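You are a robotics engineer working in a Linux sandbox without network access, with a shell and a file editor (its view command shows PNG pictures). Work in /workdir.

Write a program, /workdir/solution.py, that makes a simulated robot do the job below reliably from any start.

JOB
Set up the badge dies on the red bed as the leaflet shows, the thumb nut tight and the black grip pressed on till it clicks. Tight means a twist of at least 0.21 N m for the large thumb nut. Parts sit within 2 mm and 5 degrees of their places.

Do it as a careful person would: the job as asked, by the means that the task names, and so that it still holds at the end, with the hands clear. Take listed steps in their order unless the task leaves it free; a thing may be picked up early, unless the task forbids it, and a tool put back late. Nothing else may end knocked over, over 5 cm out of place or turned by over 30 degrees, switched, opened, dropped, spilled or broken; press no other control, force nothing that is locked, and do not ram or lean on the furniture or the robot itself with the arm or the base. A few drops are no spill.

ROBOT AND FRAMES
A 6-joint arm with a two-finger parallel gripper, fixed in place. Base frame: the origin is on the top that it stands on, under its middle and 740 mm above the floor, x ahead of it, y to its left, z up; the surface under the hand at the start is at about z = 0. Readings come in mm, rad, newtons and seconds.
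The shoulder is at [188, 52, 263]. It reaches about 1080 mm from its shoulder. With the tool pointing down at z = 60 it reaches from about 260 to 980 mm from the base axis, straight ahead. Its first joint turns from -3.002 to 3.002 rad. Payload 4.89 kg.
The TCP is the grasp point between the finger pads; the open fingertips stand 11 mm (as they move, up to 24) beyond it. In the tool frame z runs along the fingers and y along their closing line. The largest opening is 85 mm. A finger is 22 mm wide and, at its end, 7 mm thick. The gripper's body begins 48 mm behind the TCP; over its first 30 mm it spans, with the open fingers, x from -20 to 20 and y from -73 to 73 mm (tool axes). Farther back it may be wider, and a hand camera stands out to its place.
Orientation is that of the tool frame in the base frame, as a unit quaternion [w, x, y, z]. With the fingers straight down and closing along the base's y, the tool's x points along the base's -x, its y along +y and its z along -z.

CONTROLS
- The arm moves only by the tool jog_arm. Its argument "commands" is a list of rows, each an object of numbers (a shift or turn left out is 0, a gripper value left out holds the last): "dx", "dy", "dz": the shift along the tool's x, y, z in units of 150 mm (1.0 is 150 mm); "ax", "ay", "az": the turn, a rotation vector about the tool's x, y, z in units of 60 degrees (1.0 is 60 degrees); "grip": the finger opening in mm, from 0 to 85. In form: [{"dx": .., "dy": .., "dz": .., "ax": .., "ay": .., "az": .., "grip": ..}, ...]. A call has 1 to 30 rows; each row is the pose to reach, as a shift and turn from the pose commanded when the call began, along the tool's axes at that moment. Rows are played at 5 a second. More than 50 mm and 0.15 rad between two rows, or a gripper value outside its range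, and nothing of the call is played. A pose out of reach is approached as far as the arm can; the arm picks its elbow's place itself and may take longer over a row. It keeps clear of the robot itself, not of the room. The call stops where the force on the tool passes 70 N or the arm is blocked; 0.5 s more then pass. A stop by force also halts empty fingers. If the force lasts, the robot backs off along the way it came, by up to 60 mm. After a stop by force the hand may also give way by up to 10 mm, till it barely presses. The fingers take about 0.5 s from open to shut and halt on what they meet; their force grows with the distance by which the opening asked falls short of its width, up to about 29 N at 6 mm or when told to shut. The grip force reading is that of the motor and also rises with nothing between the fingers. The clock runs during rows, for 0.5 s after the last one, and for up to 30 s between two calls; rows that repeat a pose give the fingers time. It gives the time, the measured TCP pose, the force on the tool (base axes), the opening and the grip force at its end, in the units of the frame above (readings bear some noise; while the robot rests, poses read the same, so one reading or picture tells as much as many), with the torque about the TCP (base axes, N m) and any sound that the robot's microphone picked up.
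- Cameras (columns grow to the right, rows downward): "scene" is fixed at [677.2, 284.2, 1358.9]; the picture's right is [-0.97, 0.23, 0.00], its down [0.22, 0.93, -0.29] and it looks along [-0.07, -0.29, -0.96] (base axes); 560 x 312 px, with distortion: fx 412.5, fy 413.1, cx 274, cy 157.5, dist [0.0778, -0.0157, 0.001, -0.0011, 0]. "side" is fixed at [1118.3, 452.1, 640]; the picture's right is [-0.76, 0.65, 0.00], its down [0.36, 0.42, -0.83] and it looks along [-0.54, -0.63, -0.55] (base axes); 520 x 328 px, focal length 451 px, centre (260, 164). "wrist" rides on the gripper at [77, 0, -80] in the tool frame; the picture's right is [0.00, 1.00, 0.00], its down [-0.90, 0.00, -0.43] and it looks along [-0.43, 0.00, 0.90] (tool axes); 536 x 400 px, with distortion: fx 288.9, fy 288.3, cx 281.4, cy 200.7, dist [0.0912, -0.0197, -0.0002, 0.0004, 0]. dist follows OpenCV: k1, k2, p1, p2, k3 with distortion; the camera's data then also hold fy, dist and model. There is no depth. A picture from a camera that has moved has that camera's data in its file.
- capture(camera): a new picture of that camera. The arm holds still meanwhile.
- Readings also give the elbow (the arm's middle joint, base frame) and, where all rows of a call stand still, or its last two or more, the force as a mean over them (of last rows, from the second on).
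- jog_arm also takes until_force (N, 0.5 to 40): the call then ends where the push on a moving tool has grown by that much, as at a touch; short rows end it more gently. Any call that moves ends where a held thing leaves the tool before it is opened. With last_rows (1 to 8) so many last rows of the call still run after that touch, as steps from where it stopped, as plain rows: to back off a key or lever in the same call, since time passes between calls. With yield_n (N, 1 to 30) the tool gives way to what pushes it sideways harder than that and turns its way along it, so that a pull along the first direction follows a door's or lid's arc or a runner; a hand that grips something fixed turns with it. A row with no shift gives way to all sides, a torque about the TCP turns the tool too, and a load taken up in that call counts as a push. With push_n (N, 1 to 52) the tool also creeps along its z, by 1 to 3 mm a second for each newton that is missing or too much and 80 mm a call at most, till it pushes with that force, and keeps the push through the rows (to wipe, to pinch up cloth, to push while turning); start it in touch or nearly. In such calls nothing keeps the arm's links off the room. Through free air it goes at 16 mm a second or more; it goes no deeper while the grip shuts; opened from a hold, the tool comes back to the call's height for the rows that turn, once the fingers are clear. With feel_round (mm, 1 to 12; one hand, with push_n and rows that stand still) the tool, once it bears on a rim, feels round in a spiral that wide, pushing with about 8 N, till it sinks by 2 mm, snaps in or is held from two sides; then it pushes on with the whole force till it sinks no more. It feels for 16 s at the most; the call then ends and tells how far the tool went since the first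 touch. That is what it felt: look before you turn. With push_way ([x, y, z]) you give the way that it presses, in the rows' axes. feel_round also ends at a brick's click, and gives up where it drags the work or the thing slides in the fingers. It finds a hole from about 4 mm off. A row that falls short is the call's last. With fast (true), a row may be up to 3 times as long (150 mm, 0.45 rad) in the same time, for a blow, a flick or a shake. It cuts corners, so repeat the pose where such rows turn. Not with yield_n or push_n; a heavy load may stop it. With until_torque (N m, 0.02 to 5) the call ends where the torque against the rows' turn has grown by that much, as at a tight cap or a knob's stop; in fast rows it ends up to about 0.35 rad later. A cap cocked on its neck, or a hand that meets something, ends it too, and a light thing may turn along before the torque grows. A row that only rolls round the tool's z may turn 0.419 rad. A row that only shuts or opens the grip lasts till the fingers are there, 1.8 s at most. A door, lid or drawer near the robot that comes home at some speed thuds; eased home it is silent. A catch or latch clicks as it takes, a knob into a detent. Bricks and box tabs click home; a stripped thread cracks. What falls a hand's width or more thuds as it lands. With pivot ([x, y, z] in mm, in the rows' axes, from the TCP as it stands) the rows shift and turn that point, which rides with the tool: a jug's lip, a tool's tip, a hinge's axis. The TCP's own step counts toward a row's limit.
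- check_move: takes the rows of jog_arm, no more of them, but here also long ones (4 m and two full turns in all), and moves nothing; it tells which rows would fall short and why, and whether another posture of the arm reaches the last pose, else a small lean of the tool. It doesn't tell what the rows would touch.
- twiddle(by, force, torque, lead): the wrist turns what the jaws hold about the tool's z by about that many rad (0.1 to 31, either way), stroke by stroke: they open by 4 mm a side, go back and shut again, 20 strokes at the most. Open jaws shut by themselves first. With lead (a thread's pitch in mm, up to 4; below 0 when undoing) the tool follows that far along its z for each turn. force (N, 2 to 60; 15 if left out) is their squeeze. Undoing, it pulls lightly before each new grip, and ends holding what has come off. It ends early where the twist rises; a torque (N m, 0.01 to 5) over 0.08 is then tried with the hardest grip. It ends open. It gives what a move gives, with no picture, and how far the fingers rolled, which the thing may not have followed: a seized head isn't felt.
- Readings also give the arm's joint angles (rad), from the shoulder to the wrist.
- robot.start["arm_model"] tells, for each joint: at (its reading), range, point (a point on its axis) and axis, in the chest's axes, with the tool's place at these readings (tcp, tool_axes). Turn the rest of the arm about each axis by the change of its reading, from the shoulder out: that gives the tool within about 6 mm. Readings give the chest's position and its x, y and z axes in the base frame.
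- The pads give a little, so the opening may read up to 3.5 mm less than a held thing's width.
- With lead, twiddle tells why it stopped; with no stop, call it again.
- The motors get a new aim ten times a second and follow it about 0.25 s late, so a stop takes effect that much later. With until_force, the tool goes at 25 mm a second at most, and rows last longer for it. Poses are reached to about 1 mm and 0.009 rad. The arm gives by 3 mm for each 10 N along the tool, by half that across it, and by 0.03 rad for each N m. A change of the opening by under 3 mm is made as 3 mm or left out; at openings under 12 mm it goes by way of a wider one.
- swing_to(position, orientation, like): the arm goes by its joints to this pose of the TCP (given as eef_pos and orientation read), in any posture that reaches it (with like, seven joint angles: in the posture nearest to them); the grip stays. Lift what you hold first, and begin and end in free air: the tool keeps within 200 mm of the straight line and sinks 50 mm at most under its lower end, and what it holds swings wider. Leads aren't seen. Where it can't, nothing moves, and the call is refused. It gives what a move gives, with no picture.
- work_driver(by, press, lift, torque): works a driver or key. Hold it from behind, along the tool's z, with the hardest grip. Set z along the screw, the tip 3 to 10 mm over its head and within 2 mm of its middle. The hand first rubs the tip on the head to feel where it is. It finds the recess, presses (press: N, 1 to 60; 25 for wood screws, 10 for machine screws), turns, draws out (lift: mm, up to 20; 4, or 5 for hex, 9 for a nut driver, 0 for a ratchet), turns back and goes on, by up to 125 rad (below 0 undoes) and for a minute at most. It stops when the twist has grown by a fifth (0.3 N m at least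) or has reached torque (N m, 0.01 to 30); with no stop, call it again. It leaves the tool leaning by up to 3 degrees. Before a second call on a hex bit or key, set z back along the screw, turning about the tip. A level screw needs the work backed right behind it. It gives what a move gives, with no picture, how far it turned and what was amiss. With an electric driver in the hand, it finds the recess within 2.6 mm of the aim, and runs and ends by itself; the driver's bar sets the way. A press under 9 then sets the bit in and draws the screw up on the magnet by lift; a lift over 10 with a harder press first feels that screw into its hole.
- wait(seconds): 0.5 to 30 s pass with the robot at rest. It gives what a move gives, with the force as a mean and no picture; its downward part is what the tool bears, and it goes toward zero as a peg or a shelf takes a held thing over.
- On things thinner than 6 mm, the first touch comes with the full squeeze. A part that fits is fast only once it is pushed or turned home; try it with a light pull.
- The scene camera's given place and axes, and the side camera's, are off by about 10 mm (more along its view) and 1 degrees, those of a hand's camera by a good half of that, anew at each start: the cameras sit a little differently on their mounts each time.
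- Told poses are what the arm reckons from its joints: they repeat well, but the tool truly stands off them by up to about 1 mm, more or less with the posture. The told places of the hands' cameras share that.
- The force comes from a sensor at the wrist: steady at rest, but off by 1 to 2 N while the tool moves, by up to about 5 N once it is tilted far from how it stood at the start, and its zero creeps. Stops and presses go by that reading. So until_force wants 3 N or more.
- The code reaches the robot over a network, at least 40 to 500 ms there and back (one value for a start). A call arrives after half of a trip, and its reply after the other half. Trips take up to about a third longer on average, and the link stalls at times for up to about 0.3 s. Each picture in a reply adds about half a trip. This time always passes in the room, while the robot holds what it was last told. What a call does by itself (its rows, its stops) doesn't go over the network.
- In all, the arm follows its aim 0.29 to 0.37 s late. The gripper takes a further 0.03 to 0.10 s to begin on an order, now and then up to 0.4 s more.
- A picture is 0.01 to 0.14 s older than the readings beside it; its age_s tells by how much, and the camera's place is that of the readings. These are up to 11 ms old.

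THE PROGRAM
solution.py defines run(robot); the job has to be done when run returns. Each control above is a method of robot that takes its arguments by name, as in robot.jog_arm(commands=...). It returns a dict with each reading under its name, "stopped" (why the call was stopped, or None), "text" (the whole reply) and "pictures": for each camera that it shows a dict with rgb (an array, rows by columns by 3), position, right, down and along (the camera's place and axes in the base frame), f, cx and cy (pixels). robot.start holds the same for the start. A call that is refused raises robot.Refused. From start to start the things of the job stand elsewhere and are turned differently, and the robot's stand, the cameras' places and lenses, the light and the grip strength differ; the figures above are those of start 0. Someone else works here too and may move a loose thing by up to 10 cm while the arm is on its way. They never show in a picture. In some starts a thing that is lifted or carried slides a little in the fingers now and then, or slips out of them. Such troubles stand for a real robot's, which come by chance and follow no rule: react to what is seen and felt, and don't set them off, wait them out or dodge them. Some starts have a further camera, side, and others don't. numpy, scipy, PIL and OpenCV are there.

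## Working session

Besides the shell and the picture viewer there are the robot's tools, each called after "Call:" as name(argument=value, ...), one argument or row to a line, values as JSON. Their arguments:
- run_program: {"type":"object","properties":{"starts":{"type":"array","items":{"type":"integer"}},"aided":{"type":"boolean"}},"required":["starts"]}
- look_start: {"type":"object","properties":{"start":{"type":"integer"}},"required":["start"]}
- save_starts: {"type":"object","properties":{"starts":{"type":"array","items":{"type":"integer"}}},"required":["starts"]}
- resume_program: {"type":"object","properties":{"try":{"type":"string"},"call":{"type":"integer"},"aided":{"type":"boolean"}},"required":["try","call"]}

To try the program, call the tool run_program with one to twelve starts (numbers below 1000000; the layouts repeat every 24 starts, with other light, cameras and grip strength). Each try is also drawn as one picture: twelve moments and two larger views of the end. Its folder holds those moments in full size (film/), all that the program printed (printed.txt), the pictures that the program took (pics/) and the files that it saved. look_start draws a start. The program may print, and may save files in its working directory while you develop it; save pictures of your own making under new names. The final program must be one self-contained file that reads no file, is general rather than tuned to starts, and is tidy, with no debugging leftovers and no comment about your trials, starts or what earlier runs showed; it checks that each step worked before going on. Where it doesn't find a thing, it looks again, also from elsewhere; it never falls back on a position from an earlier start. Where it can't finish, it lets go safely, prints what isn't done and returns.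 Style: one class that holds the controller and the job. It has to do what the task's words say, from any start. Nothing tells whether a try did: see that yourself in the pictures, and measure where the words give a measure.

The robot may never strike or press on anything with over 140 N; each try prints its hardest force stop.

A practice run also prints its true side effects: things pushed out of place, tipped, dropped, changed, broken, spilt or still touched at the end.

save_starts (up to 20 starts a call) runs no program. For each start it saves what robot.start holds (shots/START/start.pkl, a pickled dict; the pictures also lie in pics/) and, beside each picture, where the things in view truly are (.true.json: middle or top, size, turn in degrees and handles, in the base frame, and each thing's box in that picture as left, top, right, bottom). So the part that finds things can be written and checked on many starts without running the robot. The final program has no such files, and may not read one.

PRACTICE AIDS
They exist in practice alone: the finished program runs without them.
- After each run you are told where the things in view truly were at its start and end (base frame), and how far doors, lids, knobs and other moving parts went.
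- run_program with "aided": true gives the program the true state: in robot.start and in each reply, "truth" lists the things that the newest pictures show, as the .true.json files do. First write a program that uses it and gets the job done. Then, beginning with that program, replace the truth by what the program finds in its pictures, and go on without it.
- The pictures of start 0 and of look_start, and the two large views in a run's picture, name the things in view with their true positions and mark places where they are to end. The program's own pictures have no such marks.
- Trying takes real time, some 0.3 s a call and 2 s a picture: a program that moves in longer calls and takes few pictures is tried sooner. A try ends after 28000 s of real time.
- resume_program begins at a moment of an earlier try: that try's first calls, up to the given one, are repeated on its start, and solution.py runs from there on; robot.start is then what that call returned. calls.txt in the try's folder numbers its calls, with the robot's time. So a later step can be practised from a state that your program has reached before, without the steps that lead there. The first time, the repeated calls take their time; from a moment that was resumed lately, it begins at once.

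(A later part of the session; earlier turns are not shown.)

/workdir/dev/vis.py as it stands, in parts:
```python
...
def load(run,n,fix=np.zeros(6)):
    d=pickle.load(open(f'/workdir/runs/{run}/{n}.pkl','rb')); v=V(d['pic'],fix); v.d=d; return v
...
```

Call:
run_program(
  starts=[5028,5029,5030,5031,5032,5033,5034,5035,5036,5037,5038,5039],
)

```text
start 5028: the program ran to its end; ended at 513 s after 207 calls; force stops 0; side effects: none; picture: runs/064_start5028/film.png
truly, at the start (base frame, mm): die plate middle [792.0, -206.0, 12.0], turned 4.0 degrees; nylon collar middle [537.0, -8.0, 6.0], turned 124.0 degrees; flat die middle [305.0, -248.0, 13.0], turned -122.0 degrees; blue die ring middle [733.0, -12.0, 8.0], turned 166.0 degrees; cupped die middle [925.0, -4.0, 13.0], turned -53.0 degrees; green die ring middle [393.0, -90.0, 8.0], turned 130.0 degrees; large thumb nut middle [476.0, 9.0, 8.0], turned -23.0 degrees; plate grip middle [311.0, -56.0, 13.0], turned -47.0 degrees
truly, at the end (base frame, mm): die plate middle [534.0, -134.0, 28.0], turned -178.0 degrees; nylon collar middle [549.0, -133.0, 34.0], turned 124.0 degrees; flat die middle [611.0, -131.0, 41.0], turned -121.0 degrees; blue die ring middle [612.0, -131.0, 42.0], turned 166.0 degrees; cupped die middle [484.0, -136.0, 41.0], turned -53.0 degrees; green die ring middle [484.0, -136.0, 42.0], turned 161.0 degrees; large thumb nut middle [548.0, -133.0, 47.0], turned -118.0 degrees; plate grip middle [440.0, -137.0, 41.0], turned -48.0 degrees; leaflet middle [559.0, -409.0, 133.0], turned -172.0 degrees

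start 5029: the program ran to its end; ended at 656 s after 276 calls; force stops 0; side effects: none; picture: runs/064_start5029/film.png
truly, at the start (base frame, mm): die plate middle [498.0, -247.0, 12.0], turned -20.0 degrees; nylon collar middle [622.0, -37.0, 6.0], turned -19.0 degrees; flat die middle [303.0, -182.0, 13.0], turned -126.0 degrees; blue die ring middle [700.0, -242.0, 8.0], turned 2.0 degrees; cupped die middle [844.0, -104.0, 13.0], turned -173.0 degrees; green die ring middle [413.0, 11.0, 8.0], turned 26.0 degrees; large thumb nut middle [767.0, -9.0, 8.0], turned 172.0 degrees; plate grip middle [269.0, -26.0, 13.0], turned 56.0 degrees; leaflet middle [659.0, -447.0, 133.0], turned -175.0 degrees
truly, at the end (base frame, mm): die plate middle [581.0, -131.0, 28.0], turned -173.0 degrees; nylon collar middle [594.0, -130.0, 34.0], turned -19.0 degrees; flat die middle [658.0, -122.0, 41.0], turned -130.0 degrees; blue die ring middle [658.0, -122.0, 42.0], turned 2.0 degrees; cupped die middle [531.0, -137.0, 41.0], turned -173.0 degrees; green die ring middle [531.0, -137.0, 42.0], turned 14.0 degrees; large thumb nut middle [595.0, -129.0, 47.0], turned 74.0 degrees; plate grip middle [487.0, -142.0, 41.0], turned 60.0 degrees; leaflet middle [659.0, -447.0, 133.0], turned -175.0 degrees

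start 5030: the program ran to its end; ended at 499 s after 222 calls; force stops 0; side effects: none; picture: runs/064_start5030/film.png
truly, at the start (base frame, mm): die plate middle [544.0, -115.0, 12.0], turned 160.0 degrees; nylon collar middle [909.0, -373.0, 6.0], turned 176.0 degrees; flat die middle [192.0, -410.0, 13.0], turned -112.0 degrees; blue die ring middle [745.0, -327.0, 8.0], turned 149.0 degrees; cupped die middle [839.0, -358.0, 13.0], turned -26.0 degrees; green die ring middle [302.0, -337.0, 8.0], turned -16.0 degrees; large thumb nut middle [678.0, -232.0, 8.0], turned 15.0 degrees; plate grip middle [232.0, -228.0, 13.0], turned -50.0 degrees; leaflet middle [539.0, -572.0, 133.0], turned 164.0 degrees
truly, at the end (base frame, mm): die plate middle [513.0, -274.0, 28.0], turned 175.0 degrees; nylon collar middle [527.0, -275.0, 34.0], turned 176.0 degrees; flat die middle [590.0, -281.0, 41.0], turned -112.0 degrees; blue die ring middle [590.0, -281.0, 42.0], turned 149.0 degrees; cupped die middle [463.0, -270.0, 41.0], turned -26.0 degrees; green die ring middle [462.0, -270.0, 42.0], turned -17.0 degrees; large thumb nut middle [527.0, -275.0, 47.0], turned -41.0 degrees; plate grip middle [419.0, -266.0, 41.0], turned -34.0 degrees; leaflet middle [539.0, -572.0, 133.0], turned 164.0 degrees

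start 5031: the program ran to its end; ended at 496 s after 217 calls; force stops 0; side effects: none; picture: runs/064_start5031/film.png
truly, at the start (base frame, mm): die plate middle [528.0, -318.0, 12.0], turned 3.0 degrees; nylon collar middle [760.0, -215.0, 6.0], turned 133.0 degrees; flat die middle [366.0, -232.0, 13.0], turned 152.0 degrees; blue die ring middle [755.0, 52.0, 8.0], turned 117.0 degrees; cupped die middle [872.0, -165.0, 13.0], turned -70.0 degrees; green die ring middle [513.0, -15.0, 8.0], turned -154.0 degrees; large thumb nut middle [837.0, -294.0, 8.0], turned 0.0 degrees; plate grip middle [563.0, -77.0, 13.0], turned 79.0 degrees
truly, at the end (base frame, mm): die plate middle [565.0, -189.0, 28.0], turned -176.0 degrees; nylon collar middle [579.0, -189.0, 34.0], turned 133.0 degrees; flat die middle [642.0, -184.0, 41.0], turned 152.0 degrees; blue die ring middle [642.0, -184.0, 42.0], turned 116.0 degrees; cupped die middle [515.0, -193.0, 41.0], turned -70.0 degrees; green die ring middle [514.0, -193.0, 42.0], turned -154.0 degrees; large thumb nut middle [579.0, -188.0, 47.0], turned -73.0 degrees; plate grip middle [471.0, -197.0, 41.0], turned 79.0 degrees; leaflet middle [538.0, -502.0, 133.0], turned -169.0 degrees

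start 5032: the program ran to its end; ended at 494 s after 203 calls; force stops 0; side effects: none; picture: runs/064_start5032/film.png
truly, at the start (base frame, mm): die plate middle [540.0, -295.0, 12.0], turned -21.0 degrees; nylon collar middle [687.0, -265.0, 6.0], turned 27.0 degrees; flat die middle [216.0, -405.0, 13.0], turned 42.0 degrees; blue die ring middle [771.0, -234.0, 8.0], turned 113.0 degrees; cupped die middle [762.0, -75.0, 13.0], turned -42.0 degrees; green die ring middle [491.0, -52.0, 8.0], turned 176.0 degrees; large thumb nut middle [819.0, -144.0, 8.0], turned 39.0 degrees; plate grip middle [340.0, -209.0, 13.0], turned 167.0 degrees
truly, at the end (base frame, mm): die plate middle [540.0, -185.0, 28.0], turned -175.0 degrees; nylon collar middle [553.0, -184.0, 33.0], turned 27.0 degrees; flat die middle [618.0, -178.0, 41.0], turned 42.0 degrees; blue die ring middle [617.0, -178.0, 42.0], turned 112.0 degrees; cupped die middle [489.0, -189.0, 41.0], turned -42.0 degrees; green die ring middle [489.0, -190.0, 42.0], turned 176.0 degrees; large thumb nut middle [553.0, -184.0, 46.0], turned -58.0 degrees; plate grip middle [446.0, -193.0, 41.0], turned 168.0 degrees; leaflet middle [583.0, -495.0, 133.0], turned -171.0 degrees

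start 5033: the program ran to its end; ended at 636 s after 286 calls; force stops 0; side effects: none; picture: runs/064_start5033/film.png
truly, at the start (base frame, mm): die plate middle [584.0, -341.0, 12.0], turned -146.0 degrees; nylon collar middle [769.0, -467.0, 6.0], turned 166.0 degrees; flat die middle [230.0, -269.0, 13.0], turned 23.0 degrees; blue die ring middle [863.0, -224.0, 8.0], turned -83.0 degrees; cupped die middle [900.0, -347.0, 13.0], turned 117.0 degrees; green die ring middle [263.0, -363.0, 8.0], turned 105.0 degrees; large thumb nut middle [683.0, -117.0, 8.0], turned -103.0 degrees; plate grip middle [324.0, -229.0, 13.0], turned 156.0 degrees
truly, at the end (base frame, mm): die plate middle [509.0, -243.0, 28.0], turned 180.0 degrees; nylon collar middle [523.0, -243.0, 33.0], turned -178.0 degrees; flat die middle [587.0, -244.0, 41.0], turned 9.0 degrees; blue die ring middle [586.0, -244.0, 42.0], turned -83.0 degrees; cupped die middle [459.0, -243.0, 41.0], turned 116.0 degrees; green die ring middle [459.0, -243.0, 42.0], turned 105.0 degrees; large thumb nut middle [523.0, -243.0, 46.0], turned -159.0 degrees; plate grip middle [415.0, -243.0, 41.0], turned 155.0 degrees; leaflet middle [503.0, -544.0, 133.0], turned 179.0 degrees

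start 5034: the program ran to its end; ended at 585 s after 266 calls; force stops 0; side effects: none; picture: runs/064_start5034/film.png
truly, at the start (base frame, mm): die plate middle [405.0, -337.0, 12.0], turned 180.0 degrees; nylon collar middle [939.0, -238.0, 6.0], turned -8.0 degrees; flat die middle [440.0, -54.0, 13.0], turned 166.0 degrees; blue die ring middle [716.0, -272.0, 8.0], turned 124.0 degrees; cupped die middle [592.0, -25.0, 13.0], turned -16.0 degrees; green die ring middle [580.0, -274.0, 8.0], turned -138.0 degrees; large thumb nut middle [832.0, -281.0, 8.0], turned -142.0 degrees; plate grip middle [254.0, -198.0, 13.0], turned 169.0 degrees; leaflet middle [583.0, -481.0, 133.0], turned -172.0 degrees
truly, at the end (base frame, mm): die plate middle [576.0, -164.0, 28.0], turned -174.0 degrees; nylon collar middle [590.0, -163.0, 34.0], turned -75.0 degrees; flat die middle [653.0, -156.0, 41.0], turned 165.0 degrees; blue die ring middle [653.0, -156.0, 42.0], turned 124.0 degrees; cupped die middle [526.0, -170.0, 41.0], turned -16.0 degrees; green die ring middle [526.0, -170.0, 42.0], turned -138.0 degrees; large thumb nut middle [590.0, -163.0, 47.0], turned 124.0 degrees; plate grip middle [483.0, -175.0, 41.0], turned -176.0 degrees; leaflet middle [583.0, -481.0, 133.0], turned -172.0 degrees

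start 5035: the program ran to its end; ended at 852 s after 361 calls; force stops 0; side effects: none; picture: runs/064_start5035/film.png
truly, at the start (base frame, mm): die plate middle [649.0, -365.0, 12.0], turned 173.0 degrees; nylon collar middle [821.0, -309.0, 6.0], turned -107.0 degrees; flat die middle [259.0, -398.0, 13.0], turned 4.0 degrees; blue die ring middle [933.0, -390.0, 8.0], turned 5.0 degrees; cupped die middle [834.0, -143.0, 13.0], turned 117.0 degrees; green die ring middle [302.0, -330.0, 8.0], turned -15.0 degrees; large thumb nut middle [692.0, -293.0, 8.0], turned 39.0 degrees; plate grip middle [443.0, -334.0, 13.0], turned 11.0 degrees; bead tube middle [-36.0, -453.0, 37.0], turned 160.0 degrees; leaflet middle [551.0, -506.0, 133.0], turned 176.0 degrees; paint bottle middle [-70.0, -572.0, 47.0], turned -157.0 degrees
truly, at the end (base frame, mm): die plate middle [527.0, -245.0, 28.0], turned 177.0 degrees; nylon collar middle [541.0, -246.0, 34.0], turned -108.0 degrees; flat die middle [606.0, -250.0, 41.0], turned 4.0 degrees; blue die ring middle [605.0, -250.0, 42.0], turned 16.0 degrees; cupped die middle [477.0, -242.0, 41.0], turned 129.0 degrees; green die ring middle [478.0, -242.0, 42.0], turned -16.0 degrees; large thumb nut middle [542.0, -246.0, 47.0], turned -59.0 degrees; plate grip middle [434.0, -239.0, 41.0], turned -142.0 degrees; leaflet middle [551.0, -506.0, 133.0], turned 176.0 degrees

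start 5036: the program ran to its end; ended at 652 s after 269 calls; force stops 0; side effects: none; picture: runs/064_start5036/film.png
truly, at the start (base frame, mm): die plate middle [597.0, -50.0, 12.0], turned 43.0 degrees; nylon collar middle [535.0, -336.0, 6.0], turned -173.0 degrees; flat die middle [599.0, -333.0, 13.0], turned 110.0 degrees; blue die ring middle [971.0, -262.0, 8.0], turned -152.0 degrees; cupped die middle [878.0, -347.0, 13.0], turned 35.0 degrees; green die ring middle [445.0, -100.0, 8.0], turned 92.0 degrees; large thumb nut middle [806.0, -165.0, 8.0], turned -160.0 degrees; plate grip middle [294.0, -291.0, 13.0], turned -82.0 degrees
truly, at the end (base frame, mm): die plate middle [560.0, -223.0, 28.0], turned -177.0 degrees; nylon collar middle [573.0, -222.0, 34.0], turned -173.0 degrees; flat die middle [638.0, -219.0, 41.0], turned 110.0 degrees; blue die ring middle [637.0, -219.0, 42.0], turned -152.0 degrees; cupped die middle [510.0, -226.0, 41.0], turned 31.0 degrees; green die ring middle [509.0, -226.0, 42.0], turned 92.0 degrees; large thumb nut middle [574.0, -223.0, 47.0], turned 52.0 degrees; plate grip middle [466.0, -228.0, 41.0], turned -77.0 degrees; leaflet middle [530.0, -517.0, 133.0], turned 173.0 degrees

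start 5037: the program ran to its end; ended at 505 s after 211 calls; force stops 0; side effects: none; picture: runs/064_start5037/film.png
truly, at the start (base frame, mm): die plate middle [572.0, -76.0, 12.0], turned 11.0 degrees; nylon collar middle [974.0, -151.0, 6.0], turned -167.0 degrees; flat die middle [363.0, -282.0, 13.0], turned 168.0 degrees; blue die ring middle [589.0, -287.0, 8.0], turned -124.0 degrees; cupped die middle [750.0, -262.0, 13.0], turned 13.0 degrees; green die ring middle [272.0, -265.0, 8.0], turned -158.0 degrees; large thumb nut middle [771.0, -64.0, 8.0], turned 23.0 degrees; plate grip middle [446.0, -305.0, 13.0], turned -28.0 degrees
truly, at the end (base frame, mm): die plate middle [521.0, -179.0, 28.0], turned -176.0 degrees; nylon collar middle [535.0, -178.0, 33.0], turned -166.0 degrees; flat die middle [599.0, -174.0, 41.0], turned 168.0 degrees; blue die ring middle [599.0, -174.0, 42.0], turned -124.0 degrees; cupped die middle [471.0, -182.0, 41.0], turned 13.0 degrees; green die ring middle [471.0, -182.0, 42.0], turned -173.0 degrees; large thumb nut middle [534.0, -178.0, 46.0], turned -77.0 degrees; plate grip middle [427.0, -186.0, 41.0], turned -28.0 degrees; leaflet middle [563.0, -499.0, 133.0], turned -172.0 degrees

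start 5038: the program ran to its end; ended at 490 s after 219 calls; force stops 0; side effects: none; picture: runs/064_start5038/film.png
truly, at the start (base frame, mm): die plate middle [601.0, -43.0, 12.0], turned 8.0 degrees; nylon collar middle [796.0, -282.0, 6.0], turned -57.0 degrees; flat die middle [301.0, -275.0, 13.0], turned 140.0 degrees; blue die ring middle [611.0, -145.0, 8.0], turned -114.0 degrees; cupped die middle [561.0, -346.0, 13.0], turned 128.0 degrees; green die ring middle [376.0, -365.0, 8.0], turned -60.0 degrees; large thumb nut middle [799.0, -210.0, 8.0], turned 155.0 degrees; plate grip middle [380.0, -77.0, 13.0], turned 106.0 degrees
truly, at the end (base frame, mm): die plate middle [540.0, -244.0, 28.0], turned -180.0 degrees; nylon collar middle [554.0, -244.0, 34.0], turned -42.0 degrees; flat die middle [618.0, -244.0, 41.0], turned 139.0 degrees; blue die ring middle [618.0, -245.0, 42.0], turned -108.0 degrees; cupped die middle [489.0, -243.0, 41.0], turned 128.0 degrees; green die ring middle [489.0, -243.0, 42.0], turned -60.0 degrees; large thumb nut middle [554.0, -243.0, 47.0], turned 100.0 degrees; plate grip middle [446.0, -244.0, 41.0], turned 105.0 degrees; leaflet middle [630.0, -549.0, 133.0], turned -177.0 degrees

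start 5039: the program ran to its end; ended at 568 s after 217 calls; force stops 0; side effects: none; picture: runs/064_start5039/film.png
truly, at the start (base frame, mm): die plate middle [672.0, -249.0, 12.0], turned -145.0 degrees; nylon collar middle [807.0, -188.0, 6.0], turned 3.0 degrees; flat die middle [173.0, -290.0, 13.0], turned -148.0 degrees; blue die ring middle [707.0, 41.0, 8.0], turned -72.0 degrees; cupped die middle [941.0, -107.0, 13.0], turned 99.0 degrees; green die ring middle [454.0, -310.0, 8.0], turned 85.0 degrees; large thumb nut middle [864.0, -299.0, 8.0], turned 171.0 degrees; plate grip middle [333.0, -290.0, 13.0], turned -58.0 degrees; leaflet middle [598.0, -493.0, 133.0], turned -175.0 degrees
truly, at the end (base frame, mm): die plate middle [554.0, -181.0, 28.0], turned -173.0 degrees; nylon collar middle [568.0, -180.0, 33.0], turned 3.0 degrees; flat die middle [631.0, -172.0, 41.0], turned -178.0 degrees; blue die ring middle [631.0, -172.0, 42.0], turned -68.0 degrees; cupped die middle [505.0, -187.0, 41.0], turned 100.0 degrees; green die ring middle [505.0, -187.0, 42.0], turned 85.0 degrees; large thumb nut middle [568.0, -180.0, 46.0], turned 73.0 degrees; plate grip middle [460.0, -192.0, 41.0], turned -58.0 degrees; leaflet middle [598.0, -493.0, 133.0], turned -175.0 degrees
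```

```bash
cd /workdir && cat runs/06[34]_*/printed.txt | head; cat > dev/t43.py <<'E'
import glob,json,sys,numpy as np
for d in sorted(sum([glob.glob(f'runs/{r}_*') for r in sys.argv[1:]],[])):
    fs=[f for f in sorted(glob.glob(d+'/pics/*_wrist.json')) if 'true' not in f]
    z=[json.load(open(f))['position'][2] for f in fs]
    runs=[];i=0
    while i<len(z):
        k=i
        while k<len(z) and (abs(z[k]-200)<4 or abs(z[k]-290)<4): k+=1
        if k-i>=3: runs.append(fs[i].split('/')[-1][:3])
        i=max(k,i+1)
    print(d[5:],len(z),runs)
E
python3 dev/t43.py 063 064 | grep -v '\[\]'
```

```text
063_start5022 80 ['081', '111']
064_start5029 82 ['151', '248']
064_start5033 91 ['054', '084', '234']
064_start5034 82 ['095', '121']
064_start5035 104 ['153', '256', '282', '309', '322', '346', '371']
064_start5036 86 ['103', '182']
064_start5038 69 ['174']
064_start5039 68 ['180']
```

View /workdir/runs/064_start5035/film.png

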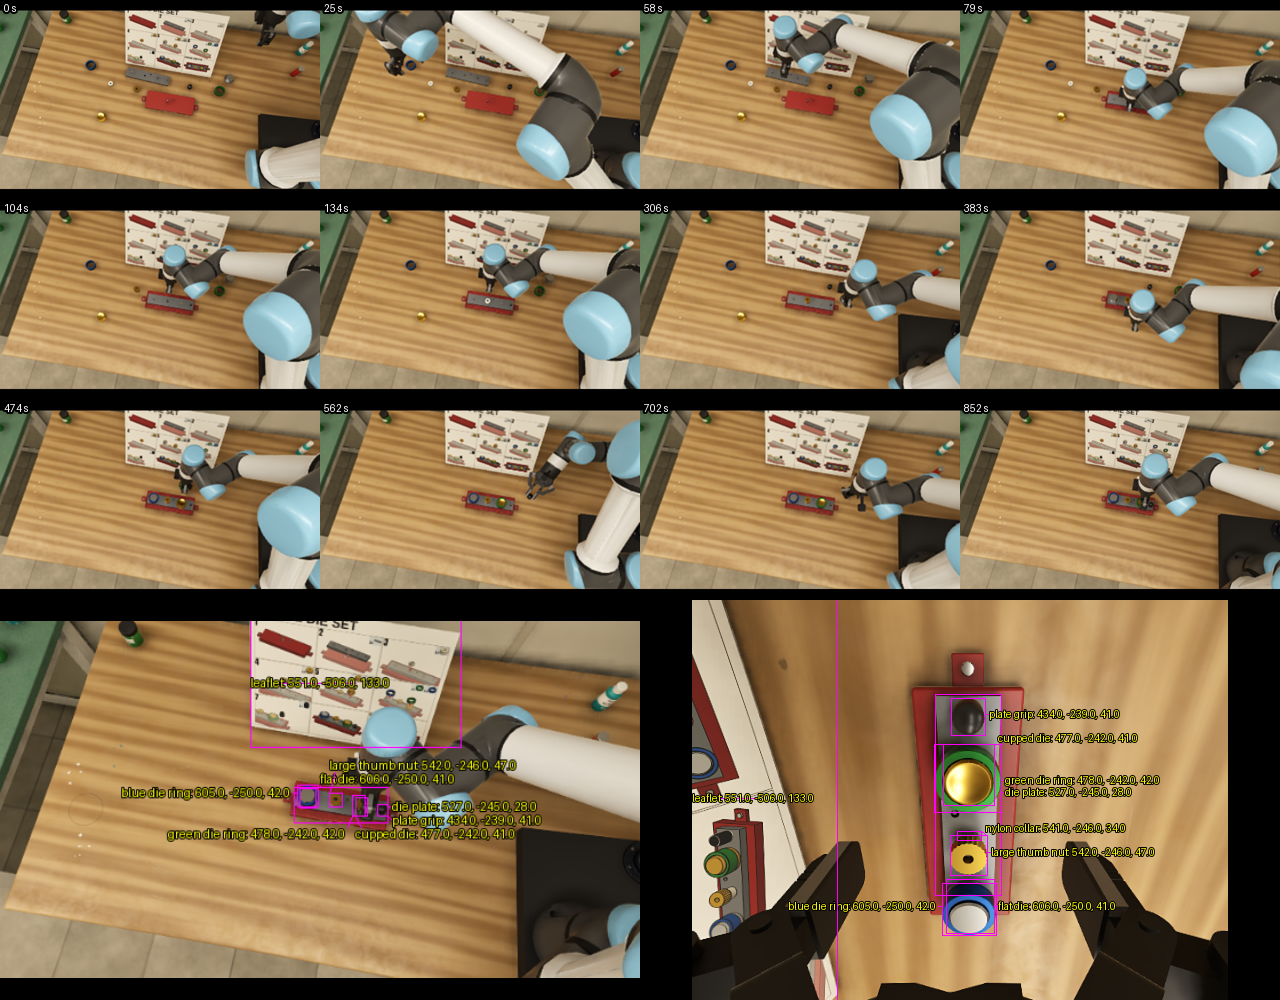

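Call:
run_program(
  starts=[70008,70009,70010,70011,70012,70013,70014,70015,70016,70017,70018,70019],
)

```text
start 70008: the program ran to its end; ended at 448 s after 196 calls; force stops 0; side effects: none; picture: runs/065_start70008/film.png
truly, at the start (base frame, mm): die plate middle [503.0, -287.0, 12.0], turned 19.0 degrees; nylon collar middle [701.0, -259.0, 6.0], turned 95.0 degrees; flat die middle [337.0, -214.0, 13.0], turned 134.0 degrees; blue die ring middle [745.0, -93.0, 8.0], turned -92.0 degrees; cupped die middle [832.0, -364.0, 13.0], turned -19.0 degrees; green die ring middle [571.0, -66.0, 8.0], turned 117.0 degrees; large thumb nut middle [836.0, -31.0, 8.0], turned -16.0 degrees; plate grip middle [431.0, -69.0, 13.0], turned 178.0 degrees; leaflet middle [547.0, -479.0, 133.0], turned -177.0 degrees; paint bottle middle [-17.0, -509.0, 47.0], turned -155.0 degrees; bead tube middle [12.0, -389.0, 37.0], turned 162.0 degrees
truly, at the end (base frame, mm): die plate middle [567.0, -159.0, 28.0], turned 179.0 degrees; nylon collar middle [581.0, -159.0, 34.0], turned 96.0 degrees; flat die middle [645.0, -161.0, 41.0], turned 134.0 degrees; blue die ring middle [644.0, -161.0, 42.0], turned -92.0 degrees; cupped die middle [517.0, -157.0, 41.0], turned -19.0 degrees; green die ring middle [517.0, -157.0, 42.0], turned 72.0 degrees; large thumb nut middle [581.0, -159.0, 47.0], turned -115.0 degrees; plate grip middle [473.0, -157.0, 41.0], turned 178.0 degrees; leaflet middle [547.0, -479.0, 133.0], turned -177.0 degrees

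start 70009: the program ran to its end; ended at 472 s after 195 calls; force stops 0; side effects: none; picture: runs/065_start70009/film.png
truly, at the start (base frame, mm): die plate middle [519.0, -380.0, 12.0], turned -15.0 degrees; nylon collar middle [806.0, -172.0, 6.0], turned 33.0 degrees; flat die middle [246.0, -287.0, 13.0], turned 112.0 degrees; blue die ring middle [714.0, -388.0, 8.0], turned 83.0 degrees; cupped die middle [914.0, -231.0, 13.0], turned 115.0 degrees; green die ring middle [324.0, -287.0, 8.0], turned -6.0 degrees; large thumb nut middle [803.0, -92.0, 8.0], turned 171.0 degrees; plate grip middle [250.0, -352.0, 13.0], turned 37.0 degrees; leaflet middle [427.0, -567.0, 133.0], turned 176.0 degrees
truly, at the end (base frame, mm): die plate middle [539.0, -262.0, 28.0], turned 177.0 degrees; nylon collar middle [552.0, -263.0, 34.0], turned 33.0 degrees; flat die middle [616.0, -267.0, 41.0], turned 113.0 degrees; blue die ring middle [616.0, -268.0, 42.0], turned 83.0 degrees; cupped die middle [489.0, -260.0, 41.0], turned 115.0 degrees; green die ring middle [488.0, -260.0, 42.0], turned -6.0 degrees; large thumb nut middle [552.0, -262.0, 47.0], turned 70.0 degrees; plate grip middle [445.0, -257.0, 41.0], turned 36.0 degrees; leaflet middle [427.0, -567.0, 133.0], turned 176.0 degrees

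start 70010: the program ran to its end; ended at 537 s after 221 calls; force stops 0; side effects: none; picture: runs/065_start70010/film.png
truly, at the start (base frame, mm): die plate middle [456.0, -323.0, 12.0], turned 164.0 degrees; nylon collar middle [880.0, -224.0, 6.0], turned -169.0 degrees; flat die middle [234.0, -240.0, 13.0], turned 118.0 degrees; blue die ring middle [706.0, -286.0, 8.0], turned -104.0 degrees; cupped die middle [704.0, -160.0, 13.0], turned 30.0 degrees; green die ring middle [268.0, -337.0, 8.0], turned 75.0 degrees; large thumb nut middle [773.0, -364.0, 8.0], turned -72.0 degrees; plate grip middle [342.0, -126.0, 13.0], turned 164.0 degrees
truly, at the end (base frame, mm): die plate middle [548.0, -193.0, 28.0], turned 176.0 degrees; nylon collar middle [562.0, -194.0, 34.0], turned -169.0 degrees; flat die middle [625.0, -199.0, 41.0], turned 149.0 degrees; blue die ring middle [625.0, -199.0, 42.0], turned -105.0 degrees; cupped die middle [498.0, -190.0, 41.0], turned 14.0 degrees; green die ring middle [498.0, -190.0, 42.0], turned 72.0 degrees; large thumb nut middle [562.0, -194.0, 47.0], turned -65.0 degrees; plate grip middle [454.0, -187.0, 41.0], turned 164.0 degrees; leaflet middle [470.0, -511.0, 133.0], turned -180.0 degrees

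start 70011: the program ran to its end; ended at 446 s after 192 calls; force stops 0; side effects: none; picture: runs/065_start70011/film.png
truly, at the start (base frame, mm): die plate middle [396.0, -382.0, 12.0], turned -9.0 degrees; nylon collar middle [826.0, -368.0, 6.0], turned -46.0 degrees; flat die middle [493.0, -135.0, 13.0], turned 20.0 degrees; blue die ring middle [607.0, -367.0, 8.0], turned 32.0 degrees; cupped die middle [762.0, -174.0, 13.0], turned -47.0 degrees; green die ring middle [358.0, -171.0, 8.0], turned 59.0 degrees; large thumb nut middle [773.0, -295.0, 8.0], turned 137.0 degrees; plate grip middle [322.0, -310.0, 13.0], turned 124.0 degrees; leaflet middle [558.0, -566.0, 133.0], turned 179.0 degrees
truly, at the end (base frame, mm): die plate middle [532.0, -258.0, 28.0], turned 176.0 degrees; nylon collar middle [546.0, -259.0, 34.0], turned -47.0 degrees; flat die middle [609.0, -264.0, 41.0], turned 20.0 degrees; blue die ring middle [609.0, -263.0, 42.0], turned 32.0 degrees; cupped die middle [481.0, -254.0, 41.0], turned -48.0 degrees; green die ring middle [481.0, -255.0, 42.0], turned 60.0 degrees; large thumb nut middle [546.0, -259.0, 47.0], turned 35.0 degrees; plate grip middle [438.0, -251.0, 41.0], turned 124.0 degrees; leaflet middle [558.0, -566.0, 133.0], turned 179.0 degrees

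start 70012: the program ran to its end; ended at 575 s after 236 calls; force stops 0; side effects: none; picture: runs/065_start70012/film.png
truly, at the start (base frame, mm): die plate middle [483.0, -293.0, 12.0], turned 156.0 degrees; nylon collar middle [754.0, -100.0, 6.0], turned 83.0 degrees; flat die middle [307.0, -296.0, 13.0], turned 78.0 degrees; blue die ring middle [959.0, -245.0, 8.0], turned -154.0 degrees; cupped die middle [790.0, -193.0, 13.0], turned 84.0 degrees; green die ring middle [488.0, -28.0, 8.0], turned 43.0 degrees; large thumb nut middle [893.0, -120.0, 8.0], turned 27.0 degrees; plate grip middle [200.0, -270.0, 13.0], turned -58.0 degrees
truly, at the end (base frame, mm): die plate middle [547.0, -174.0, 28.0], turned -179.0 degrees; nylon collar middle [561.0, -174.0, 34.0], turned 83.0 degrees; flat die middle [625.0, -173.0, 41.0], turned 78.0 degrees; blue die ring middle [625.0, -173.0, 42.0], turned -154.0 degrees; cupped die middle [497.0, -176.0, 41.0], turned 84.0 degrees; green die ring middle [497.0, -176.0, 42.0], turned 43.0 degrees; large thumb nut middle [561.0, -174.0, 47.0], turned -29.0 degrees; plate grip middle [453.0, -176.0, 41.0], turned -29.0 degrees; leaflet middle [565.0, -483.0, 133.0], turned -175.0 degrees

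start 70013: the program ran to its end; ended at 511 s after 217 calls; force stops 0; side effects: none; picture: runs/065_start70013/film.png
truly, at the start (base frame, mm): die plate middle [624.0, -15.0, 12.0], turned -12.0 degrees; nylon collar middle [353.0, -137.0, 6.0], turned 106.0 degrees; flat die middle [882.0, -68.0, 13.0], turned -19.0 degrees; blue die ring middle [546.0, -274.0, 8.0], turned 133.0 degrees; cupped die middle [467.0, 26.0, 13.0], turned -11.0 degrees; green die ring middle [767.0, -266.0, 8.0], turned 0.0 degrees; large thumb nut middle [388.0, -300.0, 8.0], turned -42.0 degrees; plate grip middle [809.0, 15.0, 13.0], turned -161.0 degrees; leaflet middle [684.0, 198.0, 133.0], turned 5.0 degrees
truly, at the end (base frame, mm): die plate middle [584.0, -126.0, 28.0], turned 2.0 degrees; nylon collar middle [570.0, -127.0, 33.0], turned 106.0 degrees; flat die middle [506.0, -129.0, 41.0], turned -19.0 degrees; blue die ring middle [506.0, -129.0, 42.0], turned 134.0 degrees; cupped die middle [634.0, -125.0, 41.0], turned -11.0 degrees; green die ring middle [634.0, -125.0, 42.0], turned 0.0 degrees; large thumb nut middle [570.0, -126.0, 46.0], turned -98.0 degrees; plate grip middle [678.0, -124.0, 41.0], turned -162.0 degrees; leaflet middle [684.0, 198.0, 133.0], turned 5.0 degrees

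start 70014: the program ran to its end; ended at 664 s after 263 calls; force stops 0; side effects: none; picture: runs/065_start70014/film.png
truly, at the start (base frame, mm): die plate middle [286.0, -721.0, 12.0], turned -99.0 degrees; nylon collar middle [18.0, -381.0, 6.0], turned -154.0 degrees; flat die middle [189.0, -829.0, 13.0], turned -88.0 degrees; blue die ring middle [366.0, -281.0, 8.0], turned 156.0 degrees; cupped die middle [273.0, -391.0, 13.0], turned -14.0 degrees; green die ring middle [106.0, -514.0, 8.0], turned 108.0 degrees; large thumb nut middle [269.0, -287.0, 8.0], turned 33.0 degrees; plate grip middle [49.0, -756.0, 13.0], turned -136.0 degrees
truly, at the end (base frame, mm): die plate middle [186.0, -582.0, 28.0], turned -93.0 degrees; nylon collar middle [188.0, -567.0, 33.0], turned -138.0 degrees; flat die middle [191.0, -504.0, 41.0], turned -88.0 degrees; blue die ring middle [191.0, -504.0, 42.0], turned 161.0 degrees; cupped die middle [184.0, -632.0, 41.0], turned -13.0 degrees; green die ring middle [184.0, -632.0, 42.0], turned 73.0 degrees; large thumb nut middle [187.0, -568.0, 46.0], turned -25.0 degrees; plate grip middle [181.0, -676.0, 41.0], turned -136.0 degrees; leaflet middle [511.0, -536.0, 133.0], turned -94.0 degrees

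start 70015: the program ran to its end; ended at 500 s after 219 calls; force stops 0; side effects: none; picture: runs/065_start70015/film.png
truly, at the start (base frame, mm): die plate middle [493.0, -336.0, 12.0], turned 167.0 degrees; nylon collar middle [671.0, -105.0, 6.0], turned 111.0 degrees; flat die middle [286.0, -392.0, 13.0], turned 131.0 degrees; blue die ring middle [781.0, -281.0, 8.0], turned -91.0 degrees; cupped die middle [847.0, -474.0, 13.0], turned -153.0 degrees; green die ring middle [247.0, -159.0, 8.0], turned -146.0 degrees; large thumb nut middle [660.0, -350.0, 8.0], turned 106.0 degrees; plate grip middle [485.0, -70.0, 13.0], turned 46.0 degrees; leaflet middle [577.0, -545.0, 133.0], turned -178.0 degrees
truly, at the end (base frame, mm): die plate middle [516.0, -214.0, 28.0], turned -178.0 degrees; nylon collar middle [530.0, -214.0, 33.0], turned 110.0 degrees; flat die middle [593.0, -212.0, 41.0], turned 131.0 degrees; blue die ring middle [593.0, -213.0, 42.0], turned -91.0 degrees; cupped die middle [465.0, -216.0, 41.0], turned -138.0 degrees; green die ring middle [465.0, -216.0, 42.0], turned -132.0 degrees; large thumb nut middle [530.0, -214.0, 46.0], turned 42.0 degrees; plate grip middle [422.0, -217.0, 41.0], turned 46.0 degrees; leaflet middle [577.0, -545.0, 133.0], turned -178.0 degrees

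start 70016: the program ran to its end; ended at 452 s after 185 calls; force stops 0; side effects: none; picture: runs/065_start70016/film.png
truly, at the start (base frame, mm): die plate middle [438.0, -81.0, 12.0], turned -160.0 degrees; nylon collar middle [641.0, -245.0, 6.0], turned 64.0 degrees; flat die middle [295.0, -195.0, 13.0], turned 136.0 degrees; blue die ring middle [778.0, -19.0, 8.0], turned 89.0 degrees; cupped die middle [687.0, -178.0, 13.0], turned 124.0 degrees; green die ring middle [379.0, -275.0, 8.0], turned -114.0 degrees; large thumb nut middle [559.0, -253.0, 8.0], turned -6.0 degrees; plate grip middle [475.0, -291.0, 13.0], turned 115.0 degrees
truly, at the end (base frame, mm): die plate middle [507.0, -181.0, 28.0], turned -173.0 degrees; nylon collar middle [521.0, -179.0, 34.0], turned 80.0 degrees; flat die middle [584.0, -171.0, 41.0], turned 106.0 degrees; blue die ring middle [584.0, -172.0, 42.0], turned 89.0 degrees; cupped die middle [457.0, -186.0, 41.0], turned 124.0 degrees; green die ring middle [457.0, -187.0, 42.0], turned -114.0 degrees; large thumb nut middle [521.0, -179.0, 47.0], turned -135.0 degrees; plate grip middle [413.0, -191.0, 41.0], turned 115.0 degrees; leaflet middle [599.0, -484.0, 133.0], turned -173.0 degrees

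start 70017: the program ran to its end; ended at 640 s after 299 calls; force stops 0; side effects: none; picture: runs/065_start70017/film.png
truly, at the start (base frame, mm): die plate middle [646.0, -271.0, 12.0], turned -151.0 degrees; nylon collar middle [894.0, -176.0, 6.0], turned -68.0 degrees; flat die middle [323.0, -190.0, 13.0], turned 172.0 degrees; blue die ring middle [765.0, -143.0, 8.0], turned -97.0 degrees; cupped die middle [898.0, -292.0, 13.0], turned -24.0 degrees; green die ring middle [447.0, -298.0, 8.0], turned -61.0 degrees; large thumb nut middle [1019.0, -45.0, 8.0], turned 10.0 degrees; plate grip middle [345.0, -33.0, 13.0], turned 145.0 degrees; bead tube middle [51.0, -447.0, 37.0], turned 169.0 degrees; paint bottle middle [37.0, -569.0, 47.0], turned -148.0 degrees; leaflet middle [643.0, -455.0, 133.0], turned -174.0 degrees
truly, at the end (base frame, mm): die plate middle [576.0, -154.0, 28.0], turned -174.0 degrees; nylon collar middle [591.0, -153.0, 34.0], turned -68.0 degrees; flat die middle [653.0, -147.0, 41.0], turned 163.0 degrees; blue die ring middle [653.0, -147.0, 42.0], turned -98.0 degrees; cupped die middle [526.0, -159.0, 41.0], turned -22.0 degrees; green die ring middle [525.0, -159.0, 42.0], turned -66.0 degrees; large thumb nut middle [590.0, -153.0, 47.0], turned -89.0 degrees; plate grip middle [482.0, -164.0, 41.0], turned 145.0 degrees; leaflet middle [643.0, -455.0, 133.0], turned -174.0 degrees

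start 70018: the program ran to its end; ended at 506 s after 218 calls; force stops 0; side effects: none; picture: runs/065_start70018/film.png
truly, at the start (base frame, mm): die plate middle [639.0, -138.0, 12.0], turned 157.0 degrees; nylon collar middle [688.0, -347.0, 6.0], turned -163.0 degrees; flat die middle [187.0, -428.0, 13.0], turned 120.0 degrees; blue die ring middle [903.0, -224.0, 8.0], turned -3.0 degrees; cupped die middle [935.0, -385.0, 13.0], turned -136.0 degrees; green die ring middle [414.0, -353.0, 8.0], turned 104.0 degrees; large thumb nut middle [799.0, -311.0, 8.0], turned -164.0 degrees; plate grip middle [331.0, -374.0, 13.0], turned 130.0 degrees
truly, at the end (base frame, mm): die plate middle [546.0, -283.0, 28.0], turned 176.0 degrees; nylon collar middle [561.0, -285.0, 33.0], turned -163.0 degrees; flat die middle [624.0, -288.0, 41.0], turned 120.0 degrees; blue die ring middle [624.0, -289.0, 42.0], turned 2.0 degrees; cupped die middle [496.0, -279.0, 41.0], turned -135.0 degrees; green die ring middle [496.0, -279.0, 42.0], turned 89.0 degrees; large thumb nut middle [560.0, -284.0, 46.0], turned 131.0 degrees; plate grip middle [452.0, -277.0, 41.0], turned 130.0 degrees; leaflet middle [627.0, -561.0, 133.0], turned 179.0 degrees

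start 70019: the program ran to its end; ended at 515 s after 217 calls; force stops 0; side effects: none; picture: runs/065_start70019/film.png
truly, at the start (base frame, mm): die plate middle [360.0, -115.0, 12.0], turned 38.0 degrees; nylon collar middle [581.0, -107.0, 6.0], turned 130.0 degrees; flat die middle [252.0, -267.0, 13.0], turned 21.0 degrees; blue die ring middle [738.0, -319.0, 8.0], turned -96.0 degrees; cupped die middle [762.0, -156.0, 13.0], turned -169.0 degrees; green die ring middle [640.0, -350.0, 8.0], turned -143.0 degrees; large thumb nut middle [930.0, -255.0, 8.0], turned 145.0 degrees; plate grip middle [302.0, -331.0, 13.0], turned 32.0 degrees; leaflet middle [539.0, -514.0, 133.0], turned 178.0 degrees
truly, at the end (base frame, mm): die plate middle [553.0, -209.0, 28.0], turned 179.0 degrees; nylon collar middle [567.0, -209.0, 34.0], turned 130.0 degrees; flat die middle [631.0, -210.0, 41.0], turned 6.0 degrees; blue die ring middle [630.0, -210.0, 42.0], turned -96.0 degrees; cupped die middle [503.0, -208.0, 41.0], turned -169.0 degrees; green die ring middle [502.0, -209.0, 42.0], turned -142.0 degrees; large thumb nut middle [567.0, -209.0, 47.0], turned 56.0 degrees; plate grip middle [459.0, -208.0, 41.0], turned 32.0 degrees; leaflet middle [539.0, -514.0, 133.0], turned 178.0 degrees
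```

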